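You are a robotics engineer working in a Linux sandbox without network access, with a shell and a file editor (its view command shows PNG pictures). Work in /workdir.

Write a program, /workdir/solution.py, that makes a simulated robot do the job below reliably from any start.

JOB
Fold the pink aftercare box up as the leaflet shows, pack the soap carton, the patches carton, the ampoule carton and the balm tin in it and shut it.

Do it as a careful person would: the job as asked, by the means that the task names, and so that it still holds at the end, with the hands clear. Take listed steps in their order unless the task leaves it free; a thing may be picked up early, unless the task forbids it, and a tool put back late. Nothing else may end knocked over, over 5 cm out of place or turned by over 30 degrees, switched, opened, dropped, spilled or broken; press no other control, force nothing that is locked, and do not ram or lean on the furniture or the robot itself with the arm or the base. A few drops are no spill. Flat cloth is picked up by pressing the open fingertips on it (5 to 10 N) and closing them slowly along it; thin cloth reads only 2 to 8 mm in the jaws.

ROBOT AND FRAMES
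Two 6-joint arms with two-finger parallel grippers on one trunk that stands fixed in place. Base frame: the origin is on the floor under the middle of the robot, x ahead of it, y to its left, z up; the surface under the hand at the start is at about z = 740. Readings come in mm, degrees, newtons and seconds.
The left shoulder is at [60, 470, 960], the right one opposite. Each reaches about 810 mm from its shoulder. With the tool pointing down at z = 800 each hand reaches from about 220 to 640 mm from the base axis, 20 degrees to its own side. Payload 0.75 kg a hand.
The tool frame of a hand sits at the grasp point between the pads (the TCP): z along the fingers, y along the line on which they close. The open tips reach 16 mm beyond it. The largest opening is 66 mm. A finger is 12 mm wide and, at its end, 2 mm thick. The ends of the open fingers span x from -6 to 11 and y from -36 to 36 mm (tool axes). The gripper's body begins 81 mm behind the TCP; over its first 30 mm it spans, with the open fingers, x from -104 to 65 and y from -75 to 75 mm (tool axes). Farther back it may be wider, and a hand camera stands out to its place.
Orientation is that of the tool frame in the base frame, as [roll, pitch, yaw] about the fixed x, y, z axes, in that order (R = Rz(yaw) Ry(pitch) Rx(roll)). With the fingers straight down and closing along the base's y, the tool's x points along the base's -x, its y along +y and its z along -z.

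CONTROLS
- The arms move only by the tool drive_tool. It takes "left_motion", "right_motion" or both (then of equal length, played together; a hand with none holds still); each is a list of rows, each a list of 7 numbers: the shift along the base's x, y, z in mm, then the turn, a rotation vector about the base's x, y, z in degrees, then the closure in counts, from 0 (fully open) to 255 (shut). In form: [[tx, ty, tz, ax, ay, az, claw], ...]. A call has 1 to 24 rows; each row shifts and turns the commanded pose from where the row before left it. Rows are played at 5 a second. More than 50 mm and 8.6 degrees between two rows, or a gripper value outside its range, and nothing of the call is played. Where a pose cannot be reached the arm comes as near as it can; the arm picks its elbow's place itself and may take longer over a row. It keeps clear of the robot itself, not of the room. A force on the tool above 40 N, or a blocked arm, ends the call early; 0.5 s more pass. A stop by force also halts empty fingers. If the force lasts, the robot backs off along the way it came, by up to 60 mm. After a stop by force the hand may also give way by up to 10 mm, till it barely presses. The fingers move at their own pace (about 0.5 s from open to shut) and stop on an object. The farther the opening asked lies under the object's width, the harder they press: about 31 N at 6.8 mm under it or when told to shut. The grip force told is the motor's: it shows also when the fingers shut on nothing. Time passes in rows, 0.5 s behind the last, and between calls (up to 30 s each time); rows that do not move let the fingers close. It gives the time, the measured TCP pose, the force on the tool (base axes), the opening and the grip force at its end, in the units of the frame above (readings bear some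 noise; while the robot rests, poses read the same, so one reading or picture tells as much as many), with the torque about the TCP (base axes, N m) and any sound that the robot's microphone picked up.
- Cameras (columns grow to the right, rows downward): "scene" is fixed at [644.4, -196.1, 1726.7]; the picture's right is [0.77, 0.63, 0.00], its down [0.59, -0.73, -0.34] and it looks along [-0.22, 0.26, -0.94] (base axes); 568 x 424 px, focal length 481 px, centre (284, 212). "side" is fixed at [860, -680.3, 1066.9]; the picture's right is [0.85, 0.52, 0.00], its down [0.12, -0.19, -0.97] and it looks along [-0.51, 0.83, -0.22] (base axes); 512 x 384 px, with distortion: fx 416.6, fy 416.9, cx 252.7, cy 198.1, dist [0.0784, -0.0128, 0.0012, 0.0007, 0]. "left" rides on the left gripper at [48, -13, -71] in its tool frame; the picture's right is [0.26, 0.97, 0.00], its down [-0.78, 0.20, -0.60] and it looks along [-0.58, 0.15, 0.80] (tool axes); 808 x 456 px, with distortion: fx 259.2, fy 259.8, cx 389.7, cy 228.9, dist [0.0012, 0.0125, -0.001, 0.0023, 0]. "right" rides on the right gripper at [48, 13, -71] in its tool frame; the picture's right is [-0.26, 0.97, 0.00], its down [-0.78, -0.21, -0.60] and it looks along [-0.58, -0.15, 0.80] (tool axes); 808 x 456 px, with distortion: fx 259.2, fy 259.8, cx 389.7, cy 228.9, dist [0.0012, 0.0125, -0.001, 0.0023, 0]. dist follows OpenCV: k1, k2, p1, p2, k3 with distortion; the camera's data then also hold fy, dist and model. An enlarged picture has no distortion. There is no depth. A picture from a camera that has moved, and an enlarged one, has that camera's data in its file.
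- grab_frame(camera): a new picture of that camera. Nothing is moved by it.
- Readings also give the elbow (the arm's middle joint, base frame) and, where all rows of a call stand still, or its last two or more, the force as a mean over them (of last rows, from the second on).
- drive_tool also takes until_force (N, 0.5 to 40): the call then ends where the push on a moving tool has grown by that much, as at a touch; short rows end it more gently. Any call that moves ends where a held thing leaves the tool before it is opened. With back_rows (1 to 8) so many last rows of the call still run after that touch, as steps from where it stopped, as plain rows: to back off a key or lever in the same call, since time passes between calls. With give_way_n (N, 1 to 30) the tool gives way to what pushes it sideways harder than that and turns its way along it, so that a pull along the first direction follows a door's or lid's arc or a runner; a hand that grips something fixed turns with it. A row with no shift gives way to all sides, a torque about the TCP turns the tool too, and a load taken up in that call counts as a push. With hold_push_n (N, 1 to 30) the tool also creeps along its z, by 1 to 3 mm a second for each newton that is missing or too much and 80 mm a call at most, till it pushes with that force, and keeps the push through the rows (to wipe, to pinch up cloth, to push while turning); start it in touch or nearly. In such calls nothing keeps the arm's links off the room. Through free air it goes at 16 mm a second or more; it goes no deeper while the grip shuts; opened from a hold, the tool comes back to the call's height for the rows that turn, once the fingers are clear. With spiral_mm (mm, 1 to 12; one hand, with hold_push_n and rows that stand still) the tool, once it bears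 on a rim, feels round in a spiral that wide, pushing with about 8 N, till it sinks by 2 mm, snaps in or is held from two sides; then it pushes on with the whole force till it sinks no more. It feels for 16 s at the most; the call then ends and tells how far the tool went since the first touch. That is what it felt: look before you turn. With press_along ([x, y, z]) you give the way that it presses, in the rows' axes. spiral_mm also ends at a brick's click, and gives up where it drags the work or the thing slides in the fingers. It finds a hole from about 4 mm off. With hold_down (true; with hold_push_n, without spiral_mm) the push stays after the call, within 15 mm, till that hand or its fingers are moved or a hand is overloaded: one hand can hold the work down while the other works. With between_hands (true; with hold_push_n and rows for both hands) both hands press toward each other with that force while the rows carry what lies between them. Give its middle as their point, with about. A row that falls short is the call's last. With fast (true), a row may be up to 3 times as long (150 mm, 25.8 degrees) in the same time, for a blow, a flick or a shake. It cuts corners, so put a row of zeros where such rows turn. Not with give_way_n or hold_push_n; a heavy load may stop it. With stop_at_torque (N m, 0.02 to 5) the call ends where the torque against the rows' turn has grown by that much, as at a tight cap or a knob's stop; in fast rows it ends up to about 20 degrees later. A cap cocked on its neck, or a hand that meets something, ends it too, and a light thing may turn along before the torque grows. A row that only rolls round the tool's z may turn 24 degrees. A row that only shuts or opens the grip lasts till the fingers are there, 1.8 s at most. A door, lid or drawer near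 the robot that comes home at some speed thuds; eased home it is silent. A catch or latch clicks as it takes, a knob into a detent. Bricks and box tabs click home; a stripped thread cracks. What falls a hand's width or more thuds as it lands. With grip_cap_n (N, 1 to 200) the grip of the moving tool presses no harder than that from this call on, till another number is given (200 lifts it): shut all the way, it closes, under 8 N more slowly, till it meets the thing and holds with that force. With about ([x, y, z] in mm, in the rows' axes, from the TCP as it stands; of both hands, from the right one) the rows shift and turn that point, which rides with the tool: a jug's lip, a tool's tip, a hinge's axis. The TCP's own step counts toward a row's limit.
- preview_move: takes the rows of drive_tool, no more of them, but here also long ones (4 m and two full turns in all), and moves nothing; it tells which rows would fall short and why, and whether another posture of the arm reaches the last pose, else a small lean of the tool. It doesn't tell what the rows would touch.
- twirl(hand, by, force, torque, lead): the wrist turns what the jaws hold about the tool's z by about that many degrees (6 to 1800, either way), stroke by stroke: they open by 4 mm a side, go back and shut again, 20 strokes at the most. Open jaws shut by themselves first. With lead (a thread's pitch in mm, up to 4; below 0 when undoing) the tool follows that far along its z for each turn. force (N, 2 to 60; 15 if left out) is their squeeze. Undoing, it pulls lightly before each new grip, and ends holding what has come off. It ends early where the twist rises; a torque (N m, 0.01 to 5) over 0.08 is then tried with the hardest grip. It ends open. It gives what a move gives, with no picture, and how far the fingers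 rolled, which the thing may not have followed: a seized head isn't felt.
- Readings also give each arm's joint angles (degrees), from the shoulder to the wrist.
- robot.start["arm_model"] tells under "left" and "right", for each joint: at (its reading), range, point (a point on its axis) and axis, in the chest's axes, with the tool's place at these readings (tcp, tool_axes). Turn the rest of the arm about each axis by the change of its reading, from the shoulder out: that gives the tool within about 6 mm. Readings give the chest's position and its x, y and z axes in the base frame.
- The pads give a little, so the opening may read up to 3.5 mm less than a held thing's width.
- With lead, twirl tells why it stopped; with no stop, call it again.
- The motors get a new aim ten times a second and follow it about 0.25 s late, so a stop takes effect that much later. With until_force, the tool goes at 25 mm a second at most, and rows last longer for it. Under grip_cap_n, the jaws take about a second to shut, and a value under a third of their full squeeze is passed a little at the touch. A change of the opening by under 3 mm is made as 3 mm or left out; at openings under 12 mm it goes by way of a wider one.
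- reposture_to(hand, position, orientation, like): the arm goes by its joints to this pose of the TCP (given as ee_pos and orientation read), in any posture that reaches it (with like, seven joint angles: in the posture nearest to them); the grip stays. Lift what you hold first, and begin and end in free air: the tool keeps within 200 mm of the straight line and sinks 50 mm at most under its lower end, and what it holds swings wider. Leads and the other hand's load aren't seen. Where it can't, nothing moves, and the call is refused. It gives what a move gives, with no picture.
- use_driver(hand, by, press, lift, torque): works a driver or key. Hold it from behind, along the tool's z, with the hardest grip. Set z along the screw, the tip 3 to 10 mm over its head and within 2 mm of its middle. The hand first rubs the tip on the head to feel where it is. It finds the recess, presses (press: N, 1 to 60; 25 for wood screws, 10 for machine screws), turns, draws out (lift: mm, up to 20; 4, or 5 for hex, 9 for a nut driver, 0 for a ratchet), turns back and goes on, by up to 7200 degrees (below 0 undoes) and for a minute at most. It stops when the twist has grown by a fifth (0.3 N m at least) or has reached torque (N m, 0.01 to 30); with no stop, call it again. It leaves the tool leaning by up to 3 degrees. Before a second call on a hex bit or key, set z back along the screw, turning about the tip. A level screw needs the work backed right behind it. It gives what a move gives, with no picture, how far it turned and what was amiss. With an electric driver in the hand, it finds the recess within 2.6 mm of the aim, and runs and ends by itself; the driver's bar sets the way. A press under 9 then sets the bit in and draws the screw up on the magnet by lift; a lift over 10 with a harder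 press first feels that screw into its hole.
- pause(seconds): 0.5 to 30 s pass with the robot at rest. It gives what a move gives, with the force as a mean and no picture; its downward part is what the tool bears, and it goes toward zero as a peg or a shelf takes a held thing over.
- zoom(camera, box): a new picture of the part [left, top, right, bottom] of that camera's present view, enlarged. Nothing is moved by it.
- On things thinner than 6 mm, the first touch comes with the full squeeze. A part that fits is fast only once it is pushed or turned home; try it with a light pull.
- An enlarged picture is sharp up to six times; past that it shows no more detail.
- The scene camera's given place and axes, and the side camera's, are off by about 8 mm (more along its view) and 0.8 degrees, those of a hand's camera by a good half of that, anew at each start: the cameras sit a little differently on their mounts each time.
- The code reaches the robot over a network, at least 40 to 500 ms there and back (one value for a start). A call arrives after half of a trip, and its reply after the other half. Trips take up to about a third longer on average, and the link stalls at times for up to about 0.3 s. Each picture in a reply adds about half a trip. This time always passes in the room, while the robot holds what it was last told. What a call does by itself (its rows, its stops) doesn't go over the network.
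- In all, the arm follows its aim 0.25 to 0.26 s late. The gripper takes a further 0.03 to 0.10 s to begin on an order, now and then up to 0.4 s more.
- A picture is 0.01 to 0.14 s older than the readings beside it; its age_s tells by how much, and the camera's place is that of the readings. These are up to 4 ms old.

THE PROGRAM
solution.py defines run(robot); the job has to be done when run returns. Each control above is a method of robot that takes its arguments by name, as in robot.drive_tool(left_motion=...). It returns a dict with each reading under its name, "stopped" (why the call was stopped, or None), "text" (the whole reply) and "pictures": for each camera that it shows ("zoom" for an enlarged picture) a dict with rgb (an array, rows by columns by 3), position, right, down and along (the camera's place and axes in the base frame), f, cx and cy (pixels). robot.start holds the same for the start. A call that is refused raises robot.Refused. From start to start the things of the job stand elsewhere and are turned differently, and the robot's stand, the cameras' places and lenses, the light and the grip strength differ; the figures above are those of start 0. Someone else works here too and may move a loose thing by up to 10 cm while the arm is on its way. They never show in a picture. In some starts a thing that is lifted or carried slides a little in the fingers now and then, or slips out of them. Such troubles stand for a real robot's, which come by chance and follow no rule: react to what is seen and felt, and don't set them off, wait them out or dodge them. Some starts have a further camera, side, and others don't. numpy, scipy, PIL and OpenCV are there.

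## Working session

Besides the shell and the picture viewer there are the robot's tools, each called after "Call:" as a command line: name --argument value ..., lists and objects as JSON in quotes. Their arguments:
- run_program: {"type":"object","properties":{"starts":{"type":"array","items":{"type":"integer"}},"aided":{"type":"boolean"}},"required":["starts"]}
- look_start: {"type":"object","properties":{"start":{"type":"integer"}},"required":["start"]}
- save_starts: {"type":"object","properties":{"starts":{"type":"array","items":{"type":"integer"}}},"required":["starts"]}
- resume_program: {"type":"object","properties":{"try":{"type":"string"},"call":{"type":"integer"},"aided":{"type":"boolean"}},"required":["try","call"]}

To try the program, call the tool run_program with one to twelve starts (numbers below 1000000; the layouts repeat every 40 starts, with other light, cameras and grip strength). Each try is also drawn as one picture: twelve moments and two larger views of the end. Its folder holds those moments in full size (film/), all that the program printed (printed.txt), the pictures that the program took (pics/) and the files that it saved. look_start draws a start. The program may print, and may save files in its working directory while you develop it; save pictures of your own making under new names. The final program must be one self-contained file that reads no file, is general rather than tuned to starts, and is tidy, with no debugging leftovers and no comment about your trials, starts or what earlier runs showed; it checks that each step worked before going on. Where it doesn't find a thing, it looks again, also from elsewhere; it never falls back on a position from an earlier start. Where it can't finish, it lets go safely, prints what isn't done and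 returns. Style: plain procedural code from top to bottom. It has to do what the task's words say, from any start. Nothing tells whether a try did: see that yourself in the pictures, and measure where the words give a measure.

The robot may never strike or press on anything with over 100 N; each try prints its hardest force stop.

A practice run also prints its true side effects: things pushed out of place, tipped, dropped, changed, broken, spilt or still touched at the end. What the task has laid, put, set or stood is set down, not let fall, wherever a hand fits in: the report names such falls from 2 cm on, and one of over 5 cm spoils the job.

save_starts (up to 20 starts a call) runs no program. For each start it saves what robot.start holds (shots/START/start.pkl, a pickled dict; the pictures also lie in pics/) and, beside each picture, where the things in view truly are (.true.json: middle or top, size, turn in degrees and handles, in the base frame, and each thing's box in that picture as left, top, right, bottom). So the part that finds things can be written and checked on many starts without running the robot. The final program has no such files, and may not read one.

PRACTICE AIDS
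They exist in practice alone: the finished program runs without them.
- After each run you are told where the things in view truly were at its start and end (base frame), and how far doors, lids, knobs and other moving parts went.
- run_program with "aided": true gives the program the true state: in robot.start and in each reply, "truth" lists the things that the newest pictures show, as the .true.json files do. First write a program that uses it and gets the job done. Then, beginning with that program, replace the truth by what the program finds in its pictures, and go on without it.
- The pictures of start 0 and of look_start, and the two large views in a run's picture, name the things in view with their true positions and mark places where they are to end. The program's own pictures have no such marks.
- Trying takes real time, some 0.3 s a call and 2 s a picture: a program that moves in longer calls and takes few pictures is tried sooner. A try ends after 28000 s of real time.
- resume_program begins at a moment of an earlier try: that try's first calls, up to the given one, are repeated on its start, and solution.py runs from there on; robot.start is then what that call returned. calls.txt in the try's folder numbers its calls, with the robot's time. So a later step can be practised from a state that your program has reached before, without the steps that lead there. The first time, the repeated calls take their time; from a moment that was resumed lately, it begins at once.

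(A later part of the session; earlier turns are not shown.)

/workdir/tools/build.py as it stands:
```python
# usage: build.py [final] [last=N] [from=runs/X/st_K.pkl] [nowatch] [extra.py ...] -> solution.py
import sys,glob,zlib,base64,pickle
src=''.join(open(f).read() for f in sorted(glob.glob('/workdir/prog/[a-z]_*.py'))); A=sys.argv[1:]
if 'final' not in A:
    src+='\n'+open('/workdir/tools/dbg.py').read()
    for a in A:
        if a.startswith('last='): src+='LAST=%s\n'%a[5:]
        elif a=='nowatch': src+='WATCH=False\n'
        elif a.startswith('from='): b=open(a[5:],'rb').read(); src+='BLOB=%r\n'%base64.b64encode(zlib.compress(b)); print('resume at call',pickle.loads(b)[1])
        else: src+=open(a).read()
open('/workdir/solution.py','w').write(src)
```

```bash
cd /workdir && cat prog/e_flat.py prog/f_front.py
```

```text
# ---------------------------------------------------------------- sliding the blank

def in_base(frame, point):
    return frame[1] + frame[0] @ point


def drag_forces(spots, goal, press):
    """The sideways force at each spot that overcomes the friction under the two pressed panels."""
    now = state['box']
    corners = np.array([(x, y, 0) for x in (-85, 85) for y in (-66, 66, 118, 240)], float)
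    way = np.array([in_base(goal, corner) - in_base(now, corner) for corner in corners]) @ now[0]
    friction = 0.1 * press * way / (np.linalg.norm(way, axis=1)[:, None] + 1)
    lever = (spots['left'] - spots['right']) * (1, 1, 0)
    torque = np.cross(corners - (spots['left'] + spots['right']) / 2, friction).sum(0)[2]
    couple = torque * np.cross(UP, lever) / (lever @ lever)
    return {'left': friction.sum(0) / 2 + couple, 'right': friction.sum(0) / 2 - couple}


def slide_blank(goal, press=11):
    """Both hands press on flat panels and drag the blank toward this frame."""
    now = state['box']
    near = [np.array(spot) for spot in ((40, -95, CARD), (40, -30, CARD), (55, 25, CARD))]
    if state['angles']['right front ear'] > 20:
        near = [np.array(spot) for spot in ((20, -10, CARD), (35, 30, CARD))]
    clear = [spot for spot in near if in_base(now, spot)[0] > 285 and in_base(goal, spot)[0] > 285]
    spots = {'left': np.array((-30, 200, CARD)), 'right': (clear or near[::-1])[0]}
    forces = drag_forces(spots, goal, press)

    def at(hand, frame, up=0, push=(0, 0, 0)):
        return reaching_pose(hand, in_base(frame, spots[hand]) + UP * up, push=frame[0] @ push)

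    for hand in HANDS:
        rise(hand, 90)
    approach('left', lambda: at('left', state['box'], 130)._replace(width=OPEN))
    if box_shift(now) > 20:
        return
    now = state['box']
    travel('right', at('right', now, 90))
    go(**{hand: [at(hand, now, 80), at(hand, now, 12)] for hand in HANDS})
    go(25, **{hand: [at(hand, now), at(hand, now, push=-press * UP)] for hand in HANDS})
    start, end = (np.r_[frame[1][:2], yaw_of(frame[0])] for frame in (now, goal))
    frames = [flat_frame(*place) for place in np.linspace(start, end, int(box_shift(goal) / 6) + 3)]
    play({hand: [command for frame in frames[:1] * 2 + frames + frames[-1:] * 2
                 for command in commands_for(hand, [at(hand, frame, push=forces[hand] - press * UP)], 200, rows=1)]
          for hand in HANDS})
    state['box'] = goal
    go(**{hand: [at(hand, goal, push=-4 * UP), at(hand, goal), at(hand, goal, 90)] for hand in HANDS})


def arrange(x, y, yaw, leeway=12):
    """Slides the blank till it lies about here."""
    goal = flat_frame(x, y, yaw)
    if box_shift(goal) < leeway:
        return
    for _ in range(6):
        slide_blank(goal)
        approach('left', lambda: reaching_pose('left', in_base(state['box'], (-30, 200, 130)), OPEN))
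        if box_shift(goal) < min(leeway, 10):
            return park('right')
    raise Trouble('the blank does not slide into place')


# ---------------------------------------------------------------- folding a panel that lies flat

# How the left hand takes each panel: the point on its crease, the panel's length, which way the
# tool's x runs along the crease, the hand's lean along the crease, and how hard it presses.
PINCHES = {'left side': ((-86.5, 35), 49.7, -1, 0, 21), 'right side': ((86.5, 0), 49.7, 1, 8, 26),
           'inner wall': ((0, -124.5), 48.5, -1, 0, 20), 'right wing': ((82.2, 194), 41.8, 1, 8, 26),
           'left wing': ((-82.2, 194), 41.8, 1, 0, 21), 'flap': ((0, 240.7), 43.2, 1, 0, 21)}


def pinch_axes(name):
    """The way out from the crease, the hand's axes when upright, and which finger is the inner one."""
    _, _, x_sign, along_lean, _ = PINCHES[name]
    outward = np.array([*PANELS[name][2], 0.0])
    R = tool_axes(-UP, x_sign * np.cross(UP, outward))
    return outward, R @ turned((0, 1, 0), along_lean), -int(np.sign(R[:, 1] @ outward))


def pinch_pose(name, inset, tilt, width, press=0, up=0, squeeze=0):
    """The inner fingertip stands this far inside the crease; the tilt about it raises the outer one."""
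    outward, R, inner = pinch_axes(name)
    R = turned(CREASE_AXIS[name], tilt) @ R
    tip = np.array([*PINCHES[name][0], CARD + up]) - inset * outward
    return pose(tip, R[:, 2], R[:, 0], width, inner, -press * UP, squeeze)


def pinch_width(angle, tilt, inset, length):
    """The opening at which the outer finger just touches the panel."""
    edge = np.array([length * cosd(angle) + 1.2 * sind(angle) + inset, length * sind(angle) - 1.2 * cosd(angle) - 1.3])
    height = edge @ (-sind(tilt), cosd(tilt))
    width = edge @ (cosd(tilt), sind(tilt)) - 0.105 * height
    if height > 0:
        width = max(width, (inset * sind(angle) + 1.2 + 1.3 * cosd(angle)) / sind(angle - tilt))
    return width


def level_tilt(name, inset, width):
    """Feels the tilt at which the inner tip stands on the card and the outer one on the table."""
    inner = pinch_axes(name)[2]
    go(left=[pinch_pose(name, inset, 3, width, up=up) for up in (70, 8)])
    go(20, left=[pinch_pose(name, inset, 3, width, press) for press in (0, 12)])
    on_card = tip_now('left', inner)[2]
    lag = tip_now('left', -inner)[2] - on_card - width * sind(3)
    go(20, left=[pinch_pose(name, inset, -2.3, width, 12), pinch_pose(name, inset, -7, width, 12, up=5.3)])
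    on_table = tip_now('left', -inner)[2]
    lag += on_table - tip_now('left', inner)[2] + width * sind(7)
    return np.degrees((on_table - on_card - lag / 2) / width) - 0.5


def end_pinch(name, inset, tilt):
    aim = arms['left']['aim']
    go(40, left=[aim._replace(load=aim.load / 2), pinch_pose(name, inset, tilt, OPEN, 8),
                 pinch_pose(name, inset, tilt, OPEN, up=8), pinch_pose(name, inset, 5, OPEN, up=8)])
    go(left=pinch_pose(name, inset, 3, OPEN, up=65))
    resync('left')


def catch_edge(name, inset):
    """Holds the blank down with one tip, and lifts the flat panel by its cut edge with the other."""
    _, length, _, _, press = PINCHES[name]
    span = length + inset
    width = min(65, span + 6)
    tilt = level_tilt(name, inset, width) + 0.4
    go(20, left=pinch_pose(name, inset, tilt, width, press))
    go(100, cap=8, left=[pinch_pose(name, inset, tilt + more, span, press, squeeze=SHUT)
                         for more in (0, 0, *np.linspace(0, 3.5, 7))])
    go(100, left=pinch_pose(name, inset, 48, span - 3, 16, squeeze=SHUT))
    if reading('left', 'gripper_width') > span - 20:
        wait(4)
    caught = reading('left', 'gripper_width') > span - 20
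    end_pinch(name, inset, 48)
    state['angles'][name] = 26.0 if caught else 4.0
    return caught


def stroke_plan(angle, goal, inset, length):
    """Panel angle, hand tilt and opening along a stroke that keeps the outer finger under the panel."""
    height = length * sind(angle - 2) - inset * sind(2)
    top = min(44, np.degrees(np.arcsin(min(1, 0.65 * length / inset))))
    touch = inset * sind(top)
    plan = []
    for now in np.linspace(angle, goal, int(max(0, goal - angle) / 9) + 2):
        least = max(min(height, 22), height - 0.6 * (now - angle))
        tilt = max([2] + [tilt for tilt in np.arange(2, top, 0.5)
                          if length * sind(now - tilt) - inset * sind(tilt) >= least or now - tilt > 90])
        if now > 90 + top:
            tilt = min(tilt, 1 + np.degrees(np.arctan2(touch * sind(now) - 1.2 * cosd(now) - 1.3,
                                                       inset + touch * cosd(now) + 1.2 * sind(now))))
        plan.append((now, tilt, pinch_width(now, tilt, inset, length)))
    return plan


def bend_panel(name, inset, goal):
    """Holds the blank down with one tip, and bends the raised panel on by tilting and shutting the hand."""
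    _, length, _, _, press = PINCHES[name]
    angle, felt = state['angles'][name], inset
    go(80, left=[pinch_pose(name, inset, 4, OPEN, up=up) for up in (70, 8)])
    go(25, left=[pinch_pose(name, inset, 4, OPEN), pinch_pose(name, inset, 2, OPEN, press)])
    width = min(65, pinch_width(angle, 2, inset, length))
    if angle < 50:
        go(35, cap=8, left=[pinch_pose(name, inset, 2, width, press, squeeze=8)] * 4)
        extra = reading('left', 'gripper_width') - width
        felt += extra if extra > -5.5 and angle < 40 else 0
    plan = stroke_plan(angle + 8 * (angle >= 40), goal, felt, length)
    while len(plan) > 1:
        part = [step for step in plan[1:] if step[2] > plan[0][2] - 9] or plan[1:2]
        squeeze = 5 if part[0][0] - part[0][1] < 52 else 1
        go(60, cap=8 if part[0][0] < 105 else 11,
           left=[pinch_pose(name, inset, tilt, width, press, squeeze=squeeze) for _, tilt, width in part])
        plan = plan[len(part):]
        reached, tilt, width = plan[0]
        if reading('left', 'gripper_width') > width + 4:
            go(60, left=pinch_pose(name, inset, tilt, reading('left', 'gripper_width'), press, squeeze=squeeze))
            break
    wait(5)
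    end_pinch(name, inset, tilt)
    state['angles'][name] = max(angle, 0.6 * (reached - 3))


def look_at_panel(name, span=40):
    """Takes the left hand over a panel, to where it shows against the table, and tells whether the box was in place."""
    before = state['box']
    approach('left', lambda: pinch_pose(name, 75, 3, OPEN, up=90), around(name, span))
    return box_shift(before) < 12


def fold_flat(name, rest, place, inset=7):
    """Folds a panel up from the table till it stays at about this angle; place() puts the box right."""
    length = PINCHES[name][1]
    goal = rest / 0.6 + 3
    for _ in range(12):
        place()
        in_place = look_at_panel(name)
        angle = state['angles'][name]
        if angle > rest - 5:
            return
        if not in_place:
            continue
        if angle < 12:
            catch_edge(name, inset)
        else:
            deep = min(0.72 * length if goal < 145 else length + 4, 58 - length * cosd(angle))
            bend_panel(name, deep, min(goal, 75 + 99.4 * deep / length))
    raise Trouble(f'the {name} does not stay up')


def fold_left_side():
    fold_flat('left side', 81, lambda: arrange(372, 165, -32, 16))


def fold_right_side():
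    fold_flat('right side', 81, lambda: arrange(365, 158, -32, 22))


# ---------------------------------------------------------------- the ears

FRONT_PLACE = (369, 99, -31)   # where the box lies while its front is folded

# For each ear: its corner of the box, the hand that folds it, how that hand leans inward along x
# and along y (at the start and at the end), the height of its tip and how far it bends the ear.
EARS = {'right front ear': ((1, -1), 'right', (4, -14), (8, 20), 14, 132),
        'left front ear': ((-1, -1), 'right', (-9, -14), (3, 20), 17, 132),
        'left back ear': ((-1, 1), 'left', (4, -14), (8, 27), 14, 138),
        'right back ear': ((1, 1), 'left', (4, -14), (8, 27), 14, 138)}


def ear_pose(name, angle, push=0, up=0):
    """The outer finger lies against the ear, low down and near its end."""
    (sx, sy), _, x_leans, y_leans, height, _ = EARS[name]
    z = lean(-sx * np.interp(angle, (60, 130), x_leans), -sy * np.interp(angle, (0, 70), y_leans))
    along = np.array([-sx * sind(angle), sy * cosd(angle), 0])
    normal = np.array([sx * cosd(angle), sy * sind(angle), 0])
    bulk = np.array([(side * (5 + 0.32 * back), -sx * y, -back) for back in (0, 30) for side in (-1, 1)
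                     for y in (0.1 * back, 2 + 0.47 * back)]) @ tool_axes(z, (0, -1, 0)).T
    tip = np.array([sx * 88.5, sy * 63.3, height + up]) + 45 * along + (1.2 - (bulk @ normal).min()) * normal
    return pose(tip, z, (0, -1, 0), 30, -sx, -push * normal)


def fold_ear(name):
    """Swings an ear in till it stays across the box."""
    (sx, sy), hand, _, _, _, goal = EARS[name]
    for _ in range(4):
        approach(hand, lambda: pose((sx * 55, sy * 65 - 25, 125), lean(0, -sy * 8), (0, -1, 0), OPEN), around(name, 50))
        angle = state['angles'][name]
        if angle > 70:
            return
        start = min(angle - 18, 50)
        go(**{hand: [ear_pose(name, start, up=70), ear_pose(name, start)]})
        go(40, **{hand: [ear_pose(name, now, np.interp(now - angle, (0, 20, 70), (0, 1, 2)))
                         for now in np.linspace(angle, goal, 9)]})
        wait(5)
        go(60, **{hand: [ear_pose(name, now) for now in (110, 90, 70, 55)] + [ear_pose(name, 55, up=70)]})
        resync(hand)
        state['angles'][name] = 70.0
    raise Trouble(f'the {name} does not stay in')


def pin(spot, z):
    """The left hand holds the floor down at this spot."""
    def at(up, press=0, width=0):
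        return pose((*spot, CARD + 2 + up), z, (0, -1, 0), width, push=-press * UP)

    before = state['box']
    approach('left', lambda: at(110, width=OPEN))
    if box_shift(before) > 20:
        raise Trouble('the box has been moved')
    go(left=[at(80), at(12)])
    go(25, left=[at(0), at(0, 18)])


def unpin():
    go(left=arms['left']['aim']._replace(load=np.zeros(6)))
    rise('left', 95)


def fold_front_ears():
    arrange(*FRONT_PLACE, 12)
    pin((-5, 45), lean(10, -22))
    fold_ear('right front ear')
    fold_ear('left front ear')
    park('right')
    unpin()


# ---------------------------------------------------------------- the front wall

GRIP_X = np.array([8.0, 0, 0])   # the right hand works on the front wall a little right of its middle
FRONT = ('front wall', 'wall top', 'inner wall')


def slope(angle):
    """The direction that rises from the box's y axis by this angle."""
    return np.array([0, cosd(angle), sind(angle)])


def front_point(wall, total, r):
    """The point on the inner wall's outer face, r from its crease; total is the sum of the three creases."""
    return (GRIP_X + (0, -66.5, 1.2) + 51.2 * slope(180 - wall) + 6.8 * slope(180 - (wall + total) / 2)
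            + r * slope(180 - total) + 1.2 * slope(270 - total))


def front_angles():
    return state['angles']['front wall'], sum(state['angles'][name] for name in FRONT)


# the three creases at the stages that the front goes through
FRONT_STAGES = [dict(zip(FRONT, angles)) for angles in (
    (0, 0, 0), (0, 9, 13), (15, 12, 12), (30, 15, 12), (45, 15, 10), (55, 18, 20), (45, 30, 25), (55, 35, 35),
    (45, 45, 45), (55, 50, 55), (65, 55, 65), (78, 70, 90), (90, 84, 96))]


def look_at_front(guesses=()):
    approach('right', lambda: pose((8, -115, 135), lean(0, 12), (-1, 0, 0), OPEN), guesses)


def loosen_inner_wall():
    """Creases the inner wall so that a fingertip fits under its edge."""
    for _ in range(6):
        arrange(*FRONT_PLACE, 20)
        before = state['box']
        approach('left', lambda: pinch_pose('inner wall', 75, 3, OPEN, up=90))
        if box_shift(before) < 12 and catch_edge('inner wall', 8):
            return state['angles'].update(FRONT_STAGES[1])
    raise Trouble('the inner wall does not come up')


def raise_front():
    """The near finger of the right hand lifts the inner wall's edge, and the front wall with it."""
    def at(total, push=0, off=(0, 0, 0)):
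        wall = np.interp(total, (start, 100, 135), (first_wall, 54, 76))
        # the edge rides on the pad, till the wall is steep enough for the tip to reach its face
        on_pad, on_tip = front_point(wall, total, 48.5) - 16 * slope(120), front_point(wall, total, 33)
        tip = on_pad + np.clip((total - 55) / 25, 0, 1) * (on_tip - on_pad)
        tip[2] = max(tip[2], 3)
        return pose(tip + off, lean(0, np.interp(total, (80, 150), (24, 16))), (-1, 0, 0), 50, -1, push * slope(90 - total))

    first_wall, start = front_angles()
    go(right=[at(start, off=(0, -20, 80)), at(start, off=(0, -16, 10))])
    go(30, right=[at(start, off=(0, -12, 0)), at(start, off=(0, 2, 0))])
    go(40, right=[at(total, 2, (0, 3, 0)) for total in np.linspace(start, 100, 6)[1:]]
       + [at(total, 3) for total in (115, 128, 138)])
    wait(5)
    go(60, right=[at(total) for total in (120, 100, 85)] + [at(85, off=(0, -20, 15)), at(85, off=(0, -20, 60))])
    resync('right')
    state['angles'].update(FRONT_STAGES[4])


def wall_pose(height, down=0, width=9, squeeze=0):
    """The right hand's fingers stand on either side of the doubled front wall."""
    return pose(GRIP_X + (0, -63, height), lean(0, 2), (-1, 0, 0), width, push=-down * UP, squeeze=squeeze)


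def roll_front():
    """The far finger rolls the inner wall in while the near one backs the front wall, and both then pinch them."""
    def at(total, push=0, off=(0, 0, 0)):
        wall = min(first_wall + 0.5 * (total - start), np.interp(total, (120, 180, 235, 255), (72, 79, 86, 88)))
        tilt = np.interp(total, (130, 200, 255), (16, 7, 2))
        tip = front_point(wall, total, 39.5) + np.interp(total, (100, 180, 235), (0, 1, 2)) * slope(270 - total)
        width = min(OPEN, ((tip - (0, -66.5, 1.2)) @ slope(90 - wall) + 2) / cosd(90 - wall - tilt))
        return pose(tip + off, lean(0, tilt), (-1, 0, 0), width if total > 185 else OPEN, 1, push * slope(90 - total))

    first_wall, start = front_angles()
    start = min(start, 175)
    clear = 12 * slope(270 - start)
    go(right=[at(start, off=clear + (0, -3, 40)), at(start, off=clear + (0, 0, 4))])
    stages = [*np.linspace(start, 180, int((180 - start) / 22) + 2)[1:], 195, 210, 225, 240, 255]
    insist('right', [at(start, off=clear / 3)] + [at(total, 3 + 1.5 * (total > 180)) for total in stages], 35, cap=12)
    go(30, cap=10, right=[wall_pose(15, 3, squeeze=SHUT)] * 8)


def press_tabs_home(clicks):
    """While the right hand pinches the doubled wall, the left presses on its ridge till this many clicks are heard."""
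    def at(height, press=0):
        return pose((-68, -62.5, height), lean(21, -10), (0, -1, 0), push=-press * UP)

    aside, pinch = pose((-110, 30, 115), lean(21, -10), (0, -1, 0)), wall_pose(15, 3, squeeze=SHUT)
    unpin()
    go(left=[aside, at(90), at(68)])
    for press in (22, 27, 31):
        go(25, left=[at(56), at(54, 5)])
        go(30, cap=28, right=[pinch] * 7)
        go(30, cap=10, right=[pinch] * 3)
        go(25, left=[at(54, share * press) for share in (0.4, 0.6, 0.8, 1) for _ in range(2)])
        wait(1)
        if state['clicks'] >= clicks:
            break
    go(30, cap=5, right=[pinch] * 3)
    wait(6)
    inside = pose(GRIP_X + (0, -43, 16), lean(0, 2), (-1, 0, 0), 40, 1)
    go(30, right=[wall_pose(15, squeeze=SHUT), inside, inside])
    wait(2)
    go(left=[at(56), at(90), aside])
    rise('right', 90)
    state['angles'].update(FRONT_STAGES[-1])
    state['angles'].update(dict.fromkeys(('left side', 'right side', 'left front ear', 'right front ear'), 89.0))


def fold_front():
    """Raises the front wall and rolls the inner wall in over the ears, till its tabs hold."""
    pinned = False
    for _ in range(8):
        wall, total = front_angles()
        if wall > 80 and total > 240:
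            return
        if total < 15:
            if pinned:
                park('right')
                unpin()
            loosen_inner_wall()
            arrange(*FRONT_PLACE, 12)
            pinned = False
        if not pinned:
            pin((-45, 50), lean(10, -22))
            look_at_front()
        pinned = wall < 30
        if wall < 30:
            raise_front()
        else:
            clicks = state['clicks'] + 2
            roll_front()
            press_tabs_home(clicks)
        look_at_front(FRONT_STAGES)
    raise Trouble('the front wall does not hold')
```

```bash
cd /workdir && cat prog/g_back.py prog/i_pack.py prog/j_shut.py
```

```text
# ---------------------------------------------------------------- the back wall and the lid

def hold_front():
    """The right hand takes the box by its doubled front wall."""
    approach('right', lambda: wall_pose(130, width=OPEN))
    go(right=wall_pose(80, width=30))
    go(60, right=wall_pose(22, width=30))
    go(30, cap=14, right=[wall_pose(22, squeeze=SHUT)] * 5)
    if not 4 < reading('right', 'gripper_width') < 13:
        raise Trouble('the front wall is not in the hand')


def carry(x, y, yaw, down=12):
    """Slides the held box to this place, and holds it down there."""
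    go(30, right=wall_pose(22, squeeze=SHUT))
    state['box'] = flat_frame(x, y, yaw)
    go(40, right=[wall_pose(22, squeeze=SHUT), wall_pose(22, down, squeeze=SHUT)])


def let_front_go():
    go(30, right=wall_pose(22, squeeze=SHUT))
    go(60, right=[wall_pose(22, width=30)] * 4 + [wall_pose(85, width=30)])
    resync('right')


def shift_box(x, y, yaw, leeway):
    """Moves the box, once its front wall stands, unless it lies about here already."""
    if box_shift(flat_frame(x, y, yaw)) > leeway:
        park('left')
        hold_front()
        carry(x, y, yaw, 0)
        let_front_go()
        park('right')


def fold_back_ears():
    park('left')
    hold_front()
    carry(364, 106, -18)
    fold_ear('left back ear')
    fold_ear('right back ear')
    let_front_go()
    park('right')


def fold_wings():
    for name in ('right wing', 'left wing'):
        fold_flat(name, 88, lambda: shift_box(364, 106, -18, 25), 5)


def fold_flap():
    """The flap is creased only part of the way: its spring against the front wall keeps the lid shut."""
    fold_flat('flap', 52, lambda: shift_box(364, 106, -18, 25))


def lid_point(wall, total, r, out=0):
    """The point r along the lid and that far off its middle plane, on the outside."""
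    return np.array([0, 66.5, 1.2]) + 51 * slope(wall) + r * slope(total) + out * slope(total - 90)


def lid_angles():
    return state['angles']['back wall'], state['angles']['back wall'] + state['angles']['lid']


LID_STAGES = [{'back wall': wall, 'lid': lid} for wall, lid in (
    (0, 0), (10, 8), (18, 14), (27, 15), (35, 16), (35, 30), (45, 20), (48, 40), (52, 52), (60, 60), (75, 80), (88, 92))]


def look_at_lid(still=False):
    approach('left', lambda: pose((-40, 170, 250), lean(15, -5), (-1, 0, 0), OPEN), LID_STAGES + around('flap', 10), still)


def lift_lid():
    """The left hand lifts the lid by its flap, so far that it stays off the table."""
    def at(total, width, out=0, squeeze=0):
        way = 0.87 * total + state['angles']['flap']
        tip = lid_point(0.58 * total, total, 123.2) + (24 + out) * slope(way)
        return pose(tip, -slope(way - 0.1 * total), (-1, 0, 0), width, squeeze=squeeze)

    start = lid_angles()[1]
    travel('left', at(start, 30, 70))
    go(60, left=at(start, 30))
    go(30, cap=15, left=[at(start, 3, squeeze=SHUT)] * 2)
    go(60, left=[at(total, 3, squeeze=SHUT) for total in np.linspace(start, 66, 8)])
    wait(4)
    go(60, left=[at(total, 3, squeeze=SHUT) for total in np.linspace(66, 35, 4)])
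    go(60, left=[at(35, 30)] * 4 + [at(35, 30, 60)])
    resync('left')
    state['angles'].update({'back wall': 18.0, 'lid': 14.0})


def push_lid_up():
    """The shut fingers of the left hand get under the lid, and push it up till the back wall stands."""
    wall, start = lid_angles()

    def at(total, push=0, off=(0, 0, 0)):
        tilt = np.clip(113 - total, 22, 48)
        out = 1.2 + max(0, 38 * np.tan(np.radians(108 - tilt - total))) * (total < 100)
        across = slope(-tilt)
        tip = lid_point(np.interp(total, (start, 108), (wall, 64)), total, np.interp(total, (100, 150), (85, 92)), out)
        tip += 5 * across * np.sign(across @ slope(total - 90))
        return pose(tip + off, lean(0, -tilt), (0, -1, 0), push=push * slope(total + 90))

    behind = 45 * slope(max(start, 35) - 15) + (0, 15, 0)
    rise('left', 220)
    travel('left', at(start, off=behind + 110 * UP))
    go(left=[at(start, off=behind - 5 * UP), at(start, off=8 * slope(start - 90))])
    go(50, left=[at(total, 1.5) for total in np.linspace(start, 108, 8)])
    wait(5)
    go(60, left=[at(total) for total in (95, 80, 65, 55)] + [at(55, off=(0, 55, 20)), at(55, off=(0, 55, 120))])
    resync('left')
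    state['angles'].update({'back wall': 35.0, 'lid': 16.0})


def raise_back():
    """Creases the back wall and the lid, which then stand half open."""
    park('left')
    hold_front()
    carry(364, 106, -18)
    for _ in range(5):
        look_at_lid()
        wall, total = lid_angles()
        if wall > 27 and total > 42:
            park('left')
            carry(*PACKING_PLACE, 0)
            return let_front_go()
        lift_lid() if total < 24 else push_lid_up()
    raise Trouble('the back wall does not come up')


# ---------------------------------------------------------------- packing

PACKING_PLACE = (318, 30, -46)
SEARCH_SPOTS = [(520, -85), (420, 0), (600, -170), (600, 20), (400, -140), (300, 90)]
# forward lean, sideways lean and roll for looks at an item
ITEM_VIEWS = [(22, 0, 0), (32, 0, 0), (6, 0, 0), (-10, 0, 0), (15, 25, 0), (15, -25, 0)]


def item_views(point, distance):
    """Takes the right hand to each of its slanting views of this point that it can reach."""
    for view in ITEM_VIEWS:
        target = facing_pose('right', point, distance, *view)
        if within_reach('right', target):
            travel('right', target)
            yield


def see_item(name):
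    """Looks at an item from near, where it was last seen."""
    return name in state['items'] and any(
        look_for(name, state['items'][name][1], 110) for _ in islice(item_views(state['items'][name][1], 190), 2))


def find_item(name):
    """Looks for an item where it was last seen, and then all round."""
    rise('right', 90)
    if see_item(name):
        return
    for x, y in SEARCH_SPOTS:
        spot = np.array([x, y, TABLE])
        if any(look_for(name, spot, 170) for _ in islice(item_views(spot, 300), 1)) and see_item(name):
            return
    raise Trouble(f'the {name} is not to be seen')


def grip_pose(name, frame, up=0, gap=0, press=0):
    """The fingers stand on either side of an item that lies at this frame, with a gap of so much in all."""
    size, tilt = ITEMS[name].size, ITEMS[name].tilt
    across = (0, -1, 0) if name == TIN else (-1, 0, 0)
    return pose((0, 0, 8 + up), lean(0, tilt), across, min(OPEN, size[1] + gap), push=-press * UP, frame=frame)


def pick_up(name):
    """Takes an item by its long sides. Returns whether it is in the hand."""
    travel('right', grip_pose(name, state['items'][name], 50, OPEN))
    if not still_there(name):
        return False
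    frame = state['items'][name]
    go(70, right=[grip_pose(name, frame, 20, 16), grip_pose(name, frame, 0, 16)])
    # a finger that has come down on something leaves the hand too high
    if chain(arms['right']['model'], true_joints('right'))[0][2] - arms['right']['aim'].p[2] < 4.5:
        go(60, cap=10, right=[grip_pose(name, frame)._replace(squeeze=SHUT)] * 5)
        if abs(reading('right', 'gripper_width') - ITEMS[name].size[1]) < 5:
            arms['right']['holds'] = name
            return True
    go(60, right=[grip_pose(name, frame, 0, 16)] * 3 + [grip_pose(name, frame, 80, 16)])
    return False


def set_down(frame):
    """Lowers the held item till it rests at this frame, and lets it go."""
    name = arms['right']['holds']
    go(60, right=grip_pose(name, frame, 8))
    go(20, right=grip_pose(name, frame, press=2))
    arms['right']['holds'] = None
    state['items'][name] = frame
    go(40, right=[grip_pose(name, frame, gap=4)] * 4)
    go(60, right=grip_pose(name, frame, 75, 4))
    resync('right')


def rake_plan(name):
    """The way in which an item has to be pulled, square to one of its sides, and how far, to come within reach."""
    R, t = state['items'][name]
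    way = min((sign * R[:, axis] for sign in (1, -1) for axis in (0, 1)), key=lambda way: way @ outward_at(t))
    for pull in range(0, 200, 5):
        if within_reach('right', grip_pose(name, (R, t + pull * way))):
            break
    return way, pull + 10 * (pull > 0)


def in_the_way(name, point, way, pull):
    """Whether something at this point would hinder pulling the item so, or gripping it afterward."""
    offset = point - state['items'][name][1]
    return abs(offset @ np.cross(UP, way)) < 68 and 0 < offset @ way < pull + 62


def move_aside(other, name, way, pull):
    """Moves the other item out of the way, to where one was taken from before."""
    free = [frame for frame in state['vacated'] if not in_the_way(name, frame[1], way, pull)
            and all(np.linalg.norm(frame[1] - t) > 70 for _, t in state['items'].values())]
    if not free or rake_plan(other)[1] > 0:
        return False
    find_item(other)
    if pick_up(other):
        R, t = free[-1]
        goal = item_frame(other, t, yaw_of(R))
        go(60, right=[grip_pose(other, state['items'][other], 12), grip_pose(other, goal, 12)])
        set_down(goal)
    return True


def rake(name, way, pull):
    """The slanting fingers bear on the item's far upper edge, and pull it nearer."""
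    (R, t), size = state['items'][name], ITEMS[name].size
    depth = 35 if name == TIN else np.abs(way @ R) @ size
    start = t + size[2] * UP - way * (depth / 2 + 11)
    reach = start - SHOULDER['right']

    def at(pulled, up=0, press=0):
        tilt = np.degrees(np.arcsin(np.clip((np.linalg.norm(reach[:2]) - pulled / 2 - 578) / 221, 0.3, 0.8)))
        tip = start + pulled * way + UP * (up - 11 / np.tan(np.radians(tilt + 18)))
        return pose(tip, sind(tilt) * outward_at(start) - cosd(tilt) * UP, way, 24, push=-press * UP, frame=BASE)

    travel('right', at(0, 50)._replace(width=OPEN))
    if not still_there(name):
        return
    go(right=at(0, 14))
    go(20, right=[at(0), at(0, press=3)])
    go(50, right=[at(pulled, press=3) for pulled in np.linspace(0, pull, 6)[1:]])
    go(40, right=[at(pull), at(pull - 6, 15)])
    go(right=at(pull - 6, 70))
    state['items'][name] = R, t + pull * way


def place_in_box(name):
    return state['box'][0], in_base(state['box'], (*ITEMS[name].place, CARD))


def packed(name):
    """Whether the item was last seen lying on the floor of the box, clear of where the wings and the flap go."""
    R, t = state['items'][name]
    middle = (t - state['box'][1]) @ state['box'][0]
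    half = np.full(2, 23) if name == TIN else np.abs(state['box'][0].T @ R)[:2, :2] @ ITEMS[name].size[:2] / 2
    return middle[2] < 5 and np.all(np.abs(middle[:2] - (0, 2)) + half < (78, 55))


def put_in_box(name):
    """Carries the held item over the wall and sets it down in its place; or back, if the box is not to be found."""
    origin = state['items'][name]
    go(80, right=grip_pose(name, origin, 72 + TABLE - origin[1][2]))
    try:
        approach('right', lambda: grip_pose(name, place_in_box(name), 72))
    except Trouble:
        if arms['right']['holds']:
            travel('right', grip_pose(name, origin, 72))
            set_down(origin)
        raise
    go(right=grip_pose(name, place_in_box(name), 62))
    set_down(place_in_box(name))
    state['vacated'].append(origin)


def bring_nearer(name):
    """Pulls an item toward the robot, unless another has to be moved out of its way first."""
    way, pull = rake_plan(name)
    hindering = [other for other, (_, t) in state['items'].items() if other != name and in_the_way(name, t, way, pull)]
    if not any(move_aside(other, name, way, pull) for other in hindering):
        rake(name, way, pull)


def pack(name):
    """Puts one item in the box, and pulls it nearer first if it lies beyond the reach of an upright hand."""
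    for _ in range(12):
        shift_box(*PACKING_PLACE, 25)
        find_item(name)
        if packed(name):
            return
        try:
            if rake_plan(name)[1] > 0:
                bring_nearer(name)
            elif pick_up(name):
                put_in_box(name)
                if still_there(name) and packed(name):
                    return
        except Slip as slip:
            print(f'Trying again: {slip}')
    raise Trouble(f'the {name} does not get into the box')


def find_items():
    park('left')
    for name in ITEMS:
        find_item(name)


# ---------------------------------------------------------------- shutting the lid

SHUTTING_PLACE = (365, 85, -42)
SHUT_LID = {'back wall': 88.0, 'lid': 92.0, 'flap': 87.0, 'left wing': 90.0, 'right wing': 90.0,
            'left back ear': 90.0, 'right back ear': 90.0}


def corner_pose(total, wall=90, push=0, off=(0, 0, 0)):
    """The left hand's front finger lies on the lid, and its rear one comes to stand behind the back wall."""
    tilt = np.interp(total, (50, 100, 143, 160, 180), (40, 46, 51, 41, 28))
    r = np.interp(total, (95, 135), (85, 48))
    out = 2.5 + max(0, (123 - r) * np.tan(np.radians(115 - tilt - total))) * (total < 100)
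    width = min(OPEN, (68.5 - lid_point(90, max(total, 137), 48, 2.5)[1]) / cosd(tilt))
    return pose(lid_point(wall, total, r, out) + off, lean(0, -tilt), (-1, 0, 0), width, -1, push * slope(total + 90))


def front_pose(y, z):
    return pose((0, y, z), lean(0, 30), (0, -1, 0), 24)


def tuck_pose(total, flap, out=0, r=30, push=0):
    """The right hand's tips lie against the flap, r from its crease."""
    inward = slope(total + flap + 90)
    tip = lid_point(90, total, 123.2) + r * slope(total + flap) - (1.2 + out) * inward
    tip -= 5 * slope(30) * np.clip(inward @ slope(30) / 0.3, -1, 1)
    return pose(tip, lean(0, 30), (0, -1, 0), 24, push=push * inward)


def swing_lid_over():
    """The right hand keeps the box from sliding while the left pushes the lid over, and holds it there."""
    wall, start = lid_angles()
    rise('left', 220)
    travel('left', corner_pose(start, wall, off=(0, 32, 100)))
    travel('right', front_pose(-95, 100))
    go(right=front_pose(-90, 34))
    go(30, right=front_pose(-73, 34))
    go(left=[corner_pose(start, wall, off=(0, 32, 5)), corner_pose(start, wall, off=8 * slope(start - 90))])
    go(50, left=[corner_pose(total, np.interp(total, (start, 110, 130), (wall, 78, 90)), 1.5)
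                 for total in (start, 60, 70, 80, 90, 100, 110, 120, 130, 137, 143) if total >= start])


def tuck_flap():
    """The right hand bends the flap and guides it in behind the front wall; the left then presses the lid home."""
    flap = state['angles']['flap']
    go(right=[front_pose(-115, 50), tuck_pose(143, flap, 30, 70), tuck_pose(143, flap, 20)])
    go(40, right=[tuck_pose(143, now, push=max(0, now - flap) / 12) for now in np.linspace(flap, 100, 5)])
    stages = [(150, 148, 104, 30), (156, 153, 108, 30), (161, 158, 109, 30), (165, 162, 106, 28), (169, 166, 102, 22)]
    play({'left': commands_for('left', [corner_pose(total, push=4) for total, _, _, _ in stages], 200, rows=2),
          'right': commands_for('right', [tuck_pose(total, now, r=r, push=5) for _, total, now, r in stages], 200, rows=2)})
    go(60, right=[tuck_pose(166, 102, 15, 22), tuck_pose(166, 102, 50, 0)])
    go(30, left=[corner_pose(total, push=5) for total in (172, 176, 180)] + [corner_pose(182, push=12)])
    wait(4)
    go(30, left=[corner_pose(180), corner_pose(180, off=(0, 5, 30))])
    go(left=corner_pose(180, off=(0, 5, 150)))
    state['angles'].update(SHUT_LID)


def shut_lid():
    for _ in range(4):
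        shift_box(*SHUTTING_PLACE, 15)
        approach('right', lambda: front_pose(-110, 130)._replace(width=OPEN))
        park('right')
        look_at_lid(still=True)
        swing_lid_over()
        tuck_flap()
        park('right')
        wait(5)
        look_at_lid()
        if lid_angles()[1] > 172:
            return park('left')
    raise Trouble('the lid does not stay shut')
```

```bash
cd /workdir && cat tools/dbg.py && python3 tools/build.py && wc solution.py && ls runs | tail -12
```

```text
# ---- dev harness
import pickle,sys,base64,zlib
DBG=dict(n=0,truth=[],looks=[]); FIRST,LAST,BLOB=0,99,None; WATCH=True
SHORT={n:''.join(w[0] for w in n.split()) for n in NAMES[1:]}; SHORT.update(lid='lid',flap='fl')
def LOG(*a): print(*a,file=open('log.txt','a'))
def r1(v,k=1): return np.round(np.asarray(v,float),k).tolist()
def truth_of(T):
    out={}
    for t in T or []:
        n=t['name'].replace('pink aftercare box ','').replace('lid wing','wing').replace('lid flap','flap')
        if 'now' in t and n in SHORT: out[n]=t['now']
        elif t['name']=='pink aftercare box': out['box']=t
        elif t['name'].endswith(('carton','tin','board')): out[t['name'].split()[0]]=t
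    return out
class Spy:
    def __init__(s,r): s.r=r; s.start=r.start; s.Refused=r.Refused
    def __getattr__(s,k):
        def f(**kw):
            DBG['n']+=1
            try: z=getattr(s.r,k)(**kw)
            except s.Refused as e: LOG('  REFUSED',DBG['n'],str(e)[:150]); raise
            if z.get('pictures'):
                DBG['truth']=truth_of(z.get('truth')); DBG['pic']=DBG['n']
                if 'heard' in z.get('text',''): LOG('  HEARD in picture',DBG['n'])
            else:
                o=[l[:130] for l in z.get('text','').split('\n') if l and not l.startswith(('clock','left_','right_','chest','truth','left joints','right joints')) and 'left the tool' not in l]
                o=[l for l in o if not l.startswith('stops so far')]
                if o: LOG('  TEXT',DBG['n'],o[:2])
                if 'box' in state and 'aim' in arms.get('right',{}):
                    state['readings']=z; f=sys._getframe(1)
                    while f.f_code.co_name in('go','play','wait','set_command','resync','insist'): f=f.f_back
                    hs=[h for h in HANDS if h+'_motion' in kw] or HANDS
                    _print(DBG['n'],f.f_code.co_name,'STOP'*bool(z['stopped']),*[f"{h[0]} {r1(tip_now(h))} off {r1((chain(arms[h]['model'],true_joints(h))[0]-arms[h]['aim'].p)@state['box'][0])} F {r1(reading(h,'wrist_force')@state['box'][0],0)} w {reading(h,'gripper_width')}/{arms[h]['aim'].width:.0f} g {reading(h,'grip_force')}" for h in hs],file=open('trace.txt','a'))
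            return z
        return f
def peek(tag='',zoom=None,size=150):
    """truth from the fixed cameras, and maybe a close side picture"""
    if not WATCH or DBG.get('dry'): return
    T={}
    for cam in ('side',) if 'side' in DBG['cams'] else ('scene',):
        sd=DBG['cams'][cam]; d=in_base(state['box'],np.array(zoom or (0,40,30),float))-sd['position']; D=d@sd['along']; u=sd['f']*(d@sd['right'])/D+sd['cx']; v=sd['f']*(d@sd['down'])/D+sd['cy']; w=(size if zoom else 260)*sd['f']/D
        state['robot'].zoom(camera=cam,box=[max(0,int(u-w)),max(0,int(v-w*.75)),min(sd['size'][1],int(u+w)),min(sd['size'][0],int(v+w*.75))]); T.update(DBG['truth'])
    b=T.get('box'); LOG('   ~',tag,DBG['n'],' '.join(f'{SHORT[k]}{v:.0f}' for k,v in T.items() if k in SHORT and abs(v)>2),b and r1(b['centre'][:2]+[b['yaw'],b['tilt']],0))
_see_box,_look,_hand_view=see_box,look,hand_view
def see_box(view,doubt,*a):
    fit=DBG['fit']=_see_box(view,doubt,*a); DBG['searches']+=1; return fit
def look(hand,doubt=(),still=False):
    rec=dict(hand=hand,doubt=doubt,box=state['box'],angles=dict(state['angles']),estimate=state['estimate'].copy(),mount=arms[hand]['mount'],model=arms[hand]['model'],calibrated=state['calibrated'],covariance=state['covariance'].copy(),still=still)
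    DBG['searches']=0; ok=_look(hand,doubt,still); fit=DBG['fit']; T=DBG['truth']; b=T.get('box')
    rec.update(n=DBG['pic'],truth=T,ok=ok,readings={k:v for k,v in state['readings'].items() if k.startswith(hand)}); DBG['looks'].append(rec); pickle.dump(DBG['looks'],open('looks.pkl','wb'))
    f=sys._getframe(1)
    while f.f_code.co_name in('approach','<genexpr>','<lambda>','wrapped','look_at_panel','look_at_front','look_at_lid'): f=f.f_back
    A=fit['angles']; show=[k for k in A if any(k in g for g in doubt) or abs(A[k]-T.get(k,A[k]))>5]
    if rec['calibrated'] or not ok: LOG(' look',DBG['pic'],f.f_code.co_name,hand[0],'' if ok else 'FAILED',['','','direct','wide'][DBG['searches']],f"{fit['found']}/{fit['share']:.2f}/{fit['sure']:.1f}",r1([*state['box'][1][:2],yaw_of(state['box'][0])],0),
        'err',b and r1([*(state['box'][1][:2]-b['centre'][:2]),yaw_of(state['box'][0])-b['yaw']],0),'nudge',r1(abs(state['estimate'][NUDGES[hand]]).max()),' '.join(f"{SHORT[k]}={A[k]:.0f}({T.get(k,np.nan):.0f})" for k in show))
    return ok
def logged(name,after=None):
    g=globals()[name]
    def wrapped(*a,**k):
        r=g(*a,**k); LOG('  ',name,DBG['n'],*[r1(x) if isinstance(x,float) else x for x in a if isinstance(x,(str,int,float))],'->',r1(r) if isinstance(r,float) else r if isinstance(r,(bool,int)) else '',after(*a) if after else ''); return r
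    globals()[name]=wrapped
_fit_item,_look_for=fit_item,look_for; DBG['items']=[]
def fit_item(view,name,near,span):
    r=_fit_item(view,name,near,span)
    if span>6: DBG['ifit']=r
    return r
def look_for(name,near,span):
    ok=_look_for(name,near,span); p,m,most,col=DBG['ifit']; T=DBG['truth']; t=T.get(name.split()[0]); f=sys._getframe(1)
    while f.f_code.co_name in('still_there','<genexpr>','wrapped'): f=f.f_back
    DBG['items'].append(dict(tag=f.f_code.co_name+' '+name,name=name,near=near,span=span,n=DBG['pic'],truth=T,box=state['box'],angles=dict(state['angles']),estimate=state['estimate'].copy(),mount=arms['right']['mount'],model=arms['right']['model'],readings={k:x for k,x in state['readings'].items() if k.startswith('right')})); pickle.dump(DBG['items'],open('items.pkl','wb'))
    LOG(' item',DBG['pic'],f.f_code.co_name,name[:4],'' if ok else 'FAILED',f'{m:.0f}/{most:.0f}/{col:.0f}','in box',r1((p[:3]-UP*ITEMS[name].size[2]/2-state['box'][1])@state['box'][0],0),'err',t and r1([*(p[:3]-t['centre']),(p[5]-t['yaw']+90)%180-90 if name!=TIN else 0],0),t and t['tilt'] or '')
    return ok
for n_ in ('pick_up','rake','move_aside','swing_lid_over','tuck_flap','catch_edge','bend_panel','slide_blank','raise_front','roll_front','press_tabs_home','lift_lid','push_lid_up'): logged(n_)
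_wait=wait
def wait(s):
    _wait(s)
    if s>=2: peek(sys._getframe(1).f_code.co_name)
_print=print
def print(*a,**k):
    if 'file' in k: return _print(*a,**k)
    LOG('PRINT',DBG['n'],*a); _print(*a)
def mark(k):
    pickle.dump((k,DBG['n'],DBG['cams'],{a:b for a,b in state.items() if a not in('robot','readings')},{h:{a:(tuple(b) if a=='aim' else b) for a,b in arms[h].items()} for h in HANDS},{a:b for a,b in state['readings'].items() if a!='pictures'}),open(f'st_{k}.pkl','wb'))
def run(robot):
    robot=Spy(robot); first=FIRST
    if BLOB:
        first,DBG['n'],DBG['cams'],s,a,r=pickle.loads(zlib.decompress(base64.b64decode(BLOB))); state.update(s,robot=robot,readings=r); arms.update(a)
        for h in HANDS: arms[h]['aim']=Pose(*arms[h]['aim'])
    else:
        DBG['cams']={c:{**{k:v for k,v in p.items() if k!='rgb'},'size':p['rgb'].shape} for c,p in robot.start['pictures'].items()}; start_up(robot)
    for k,(name,step) in list(enumerate(STEPS))[first:LAST+1]:
        LOG('STEP',k,name,'call',DBG['n'],'t',round(state['readings']['clock'])); mark(k)
        if not attempt(name,step): LOG('GAVE UP'); return
        if k==0: LOG('  offsets',r1(state['estimate'][:12]))
    LOG('END call',DBG['n'],'t',round(state['readings']['clock'])); mark(k+1); peek('end')
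 2021 12108 94156 solution.py
057_start17
057_start22
057_start3
057_start6
058_start127
058_start170
058_start213
058_start256
058_start299
058_start342
058_start41
058_start84
```

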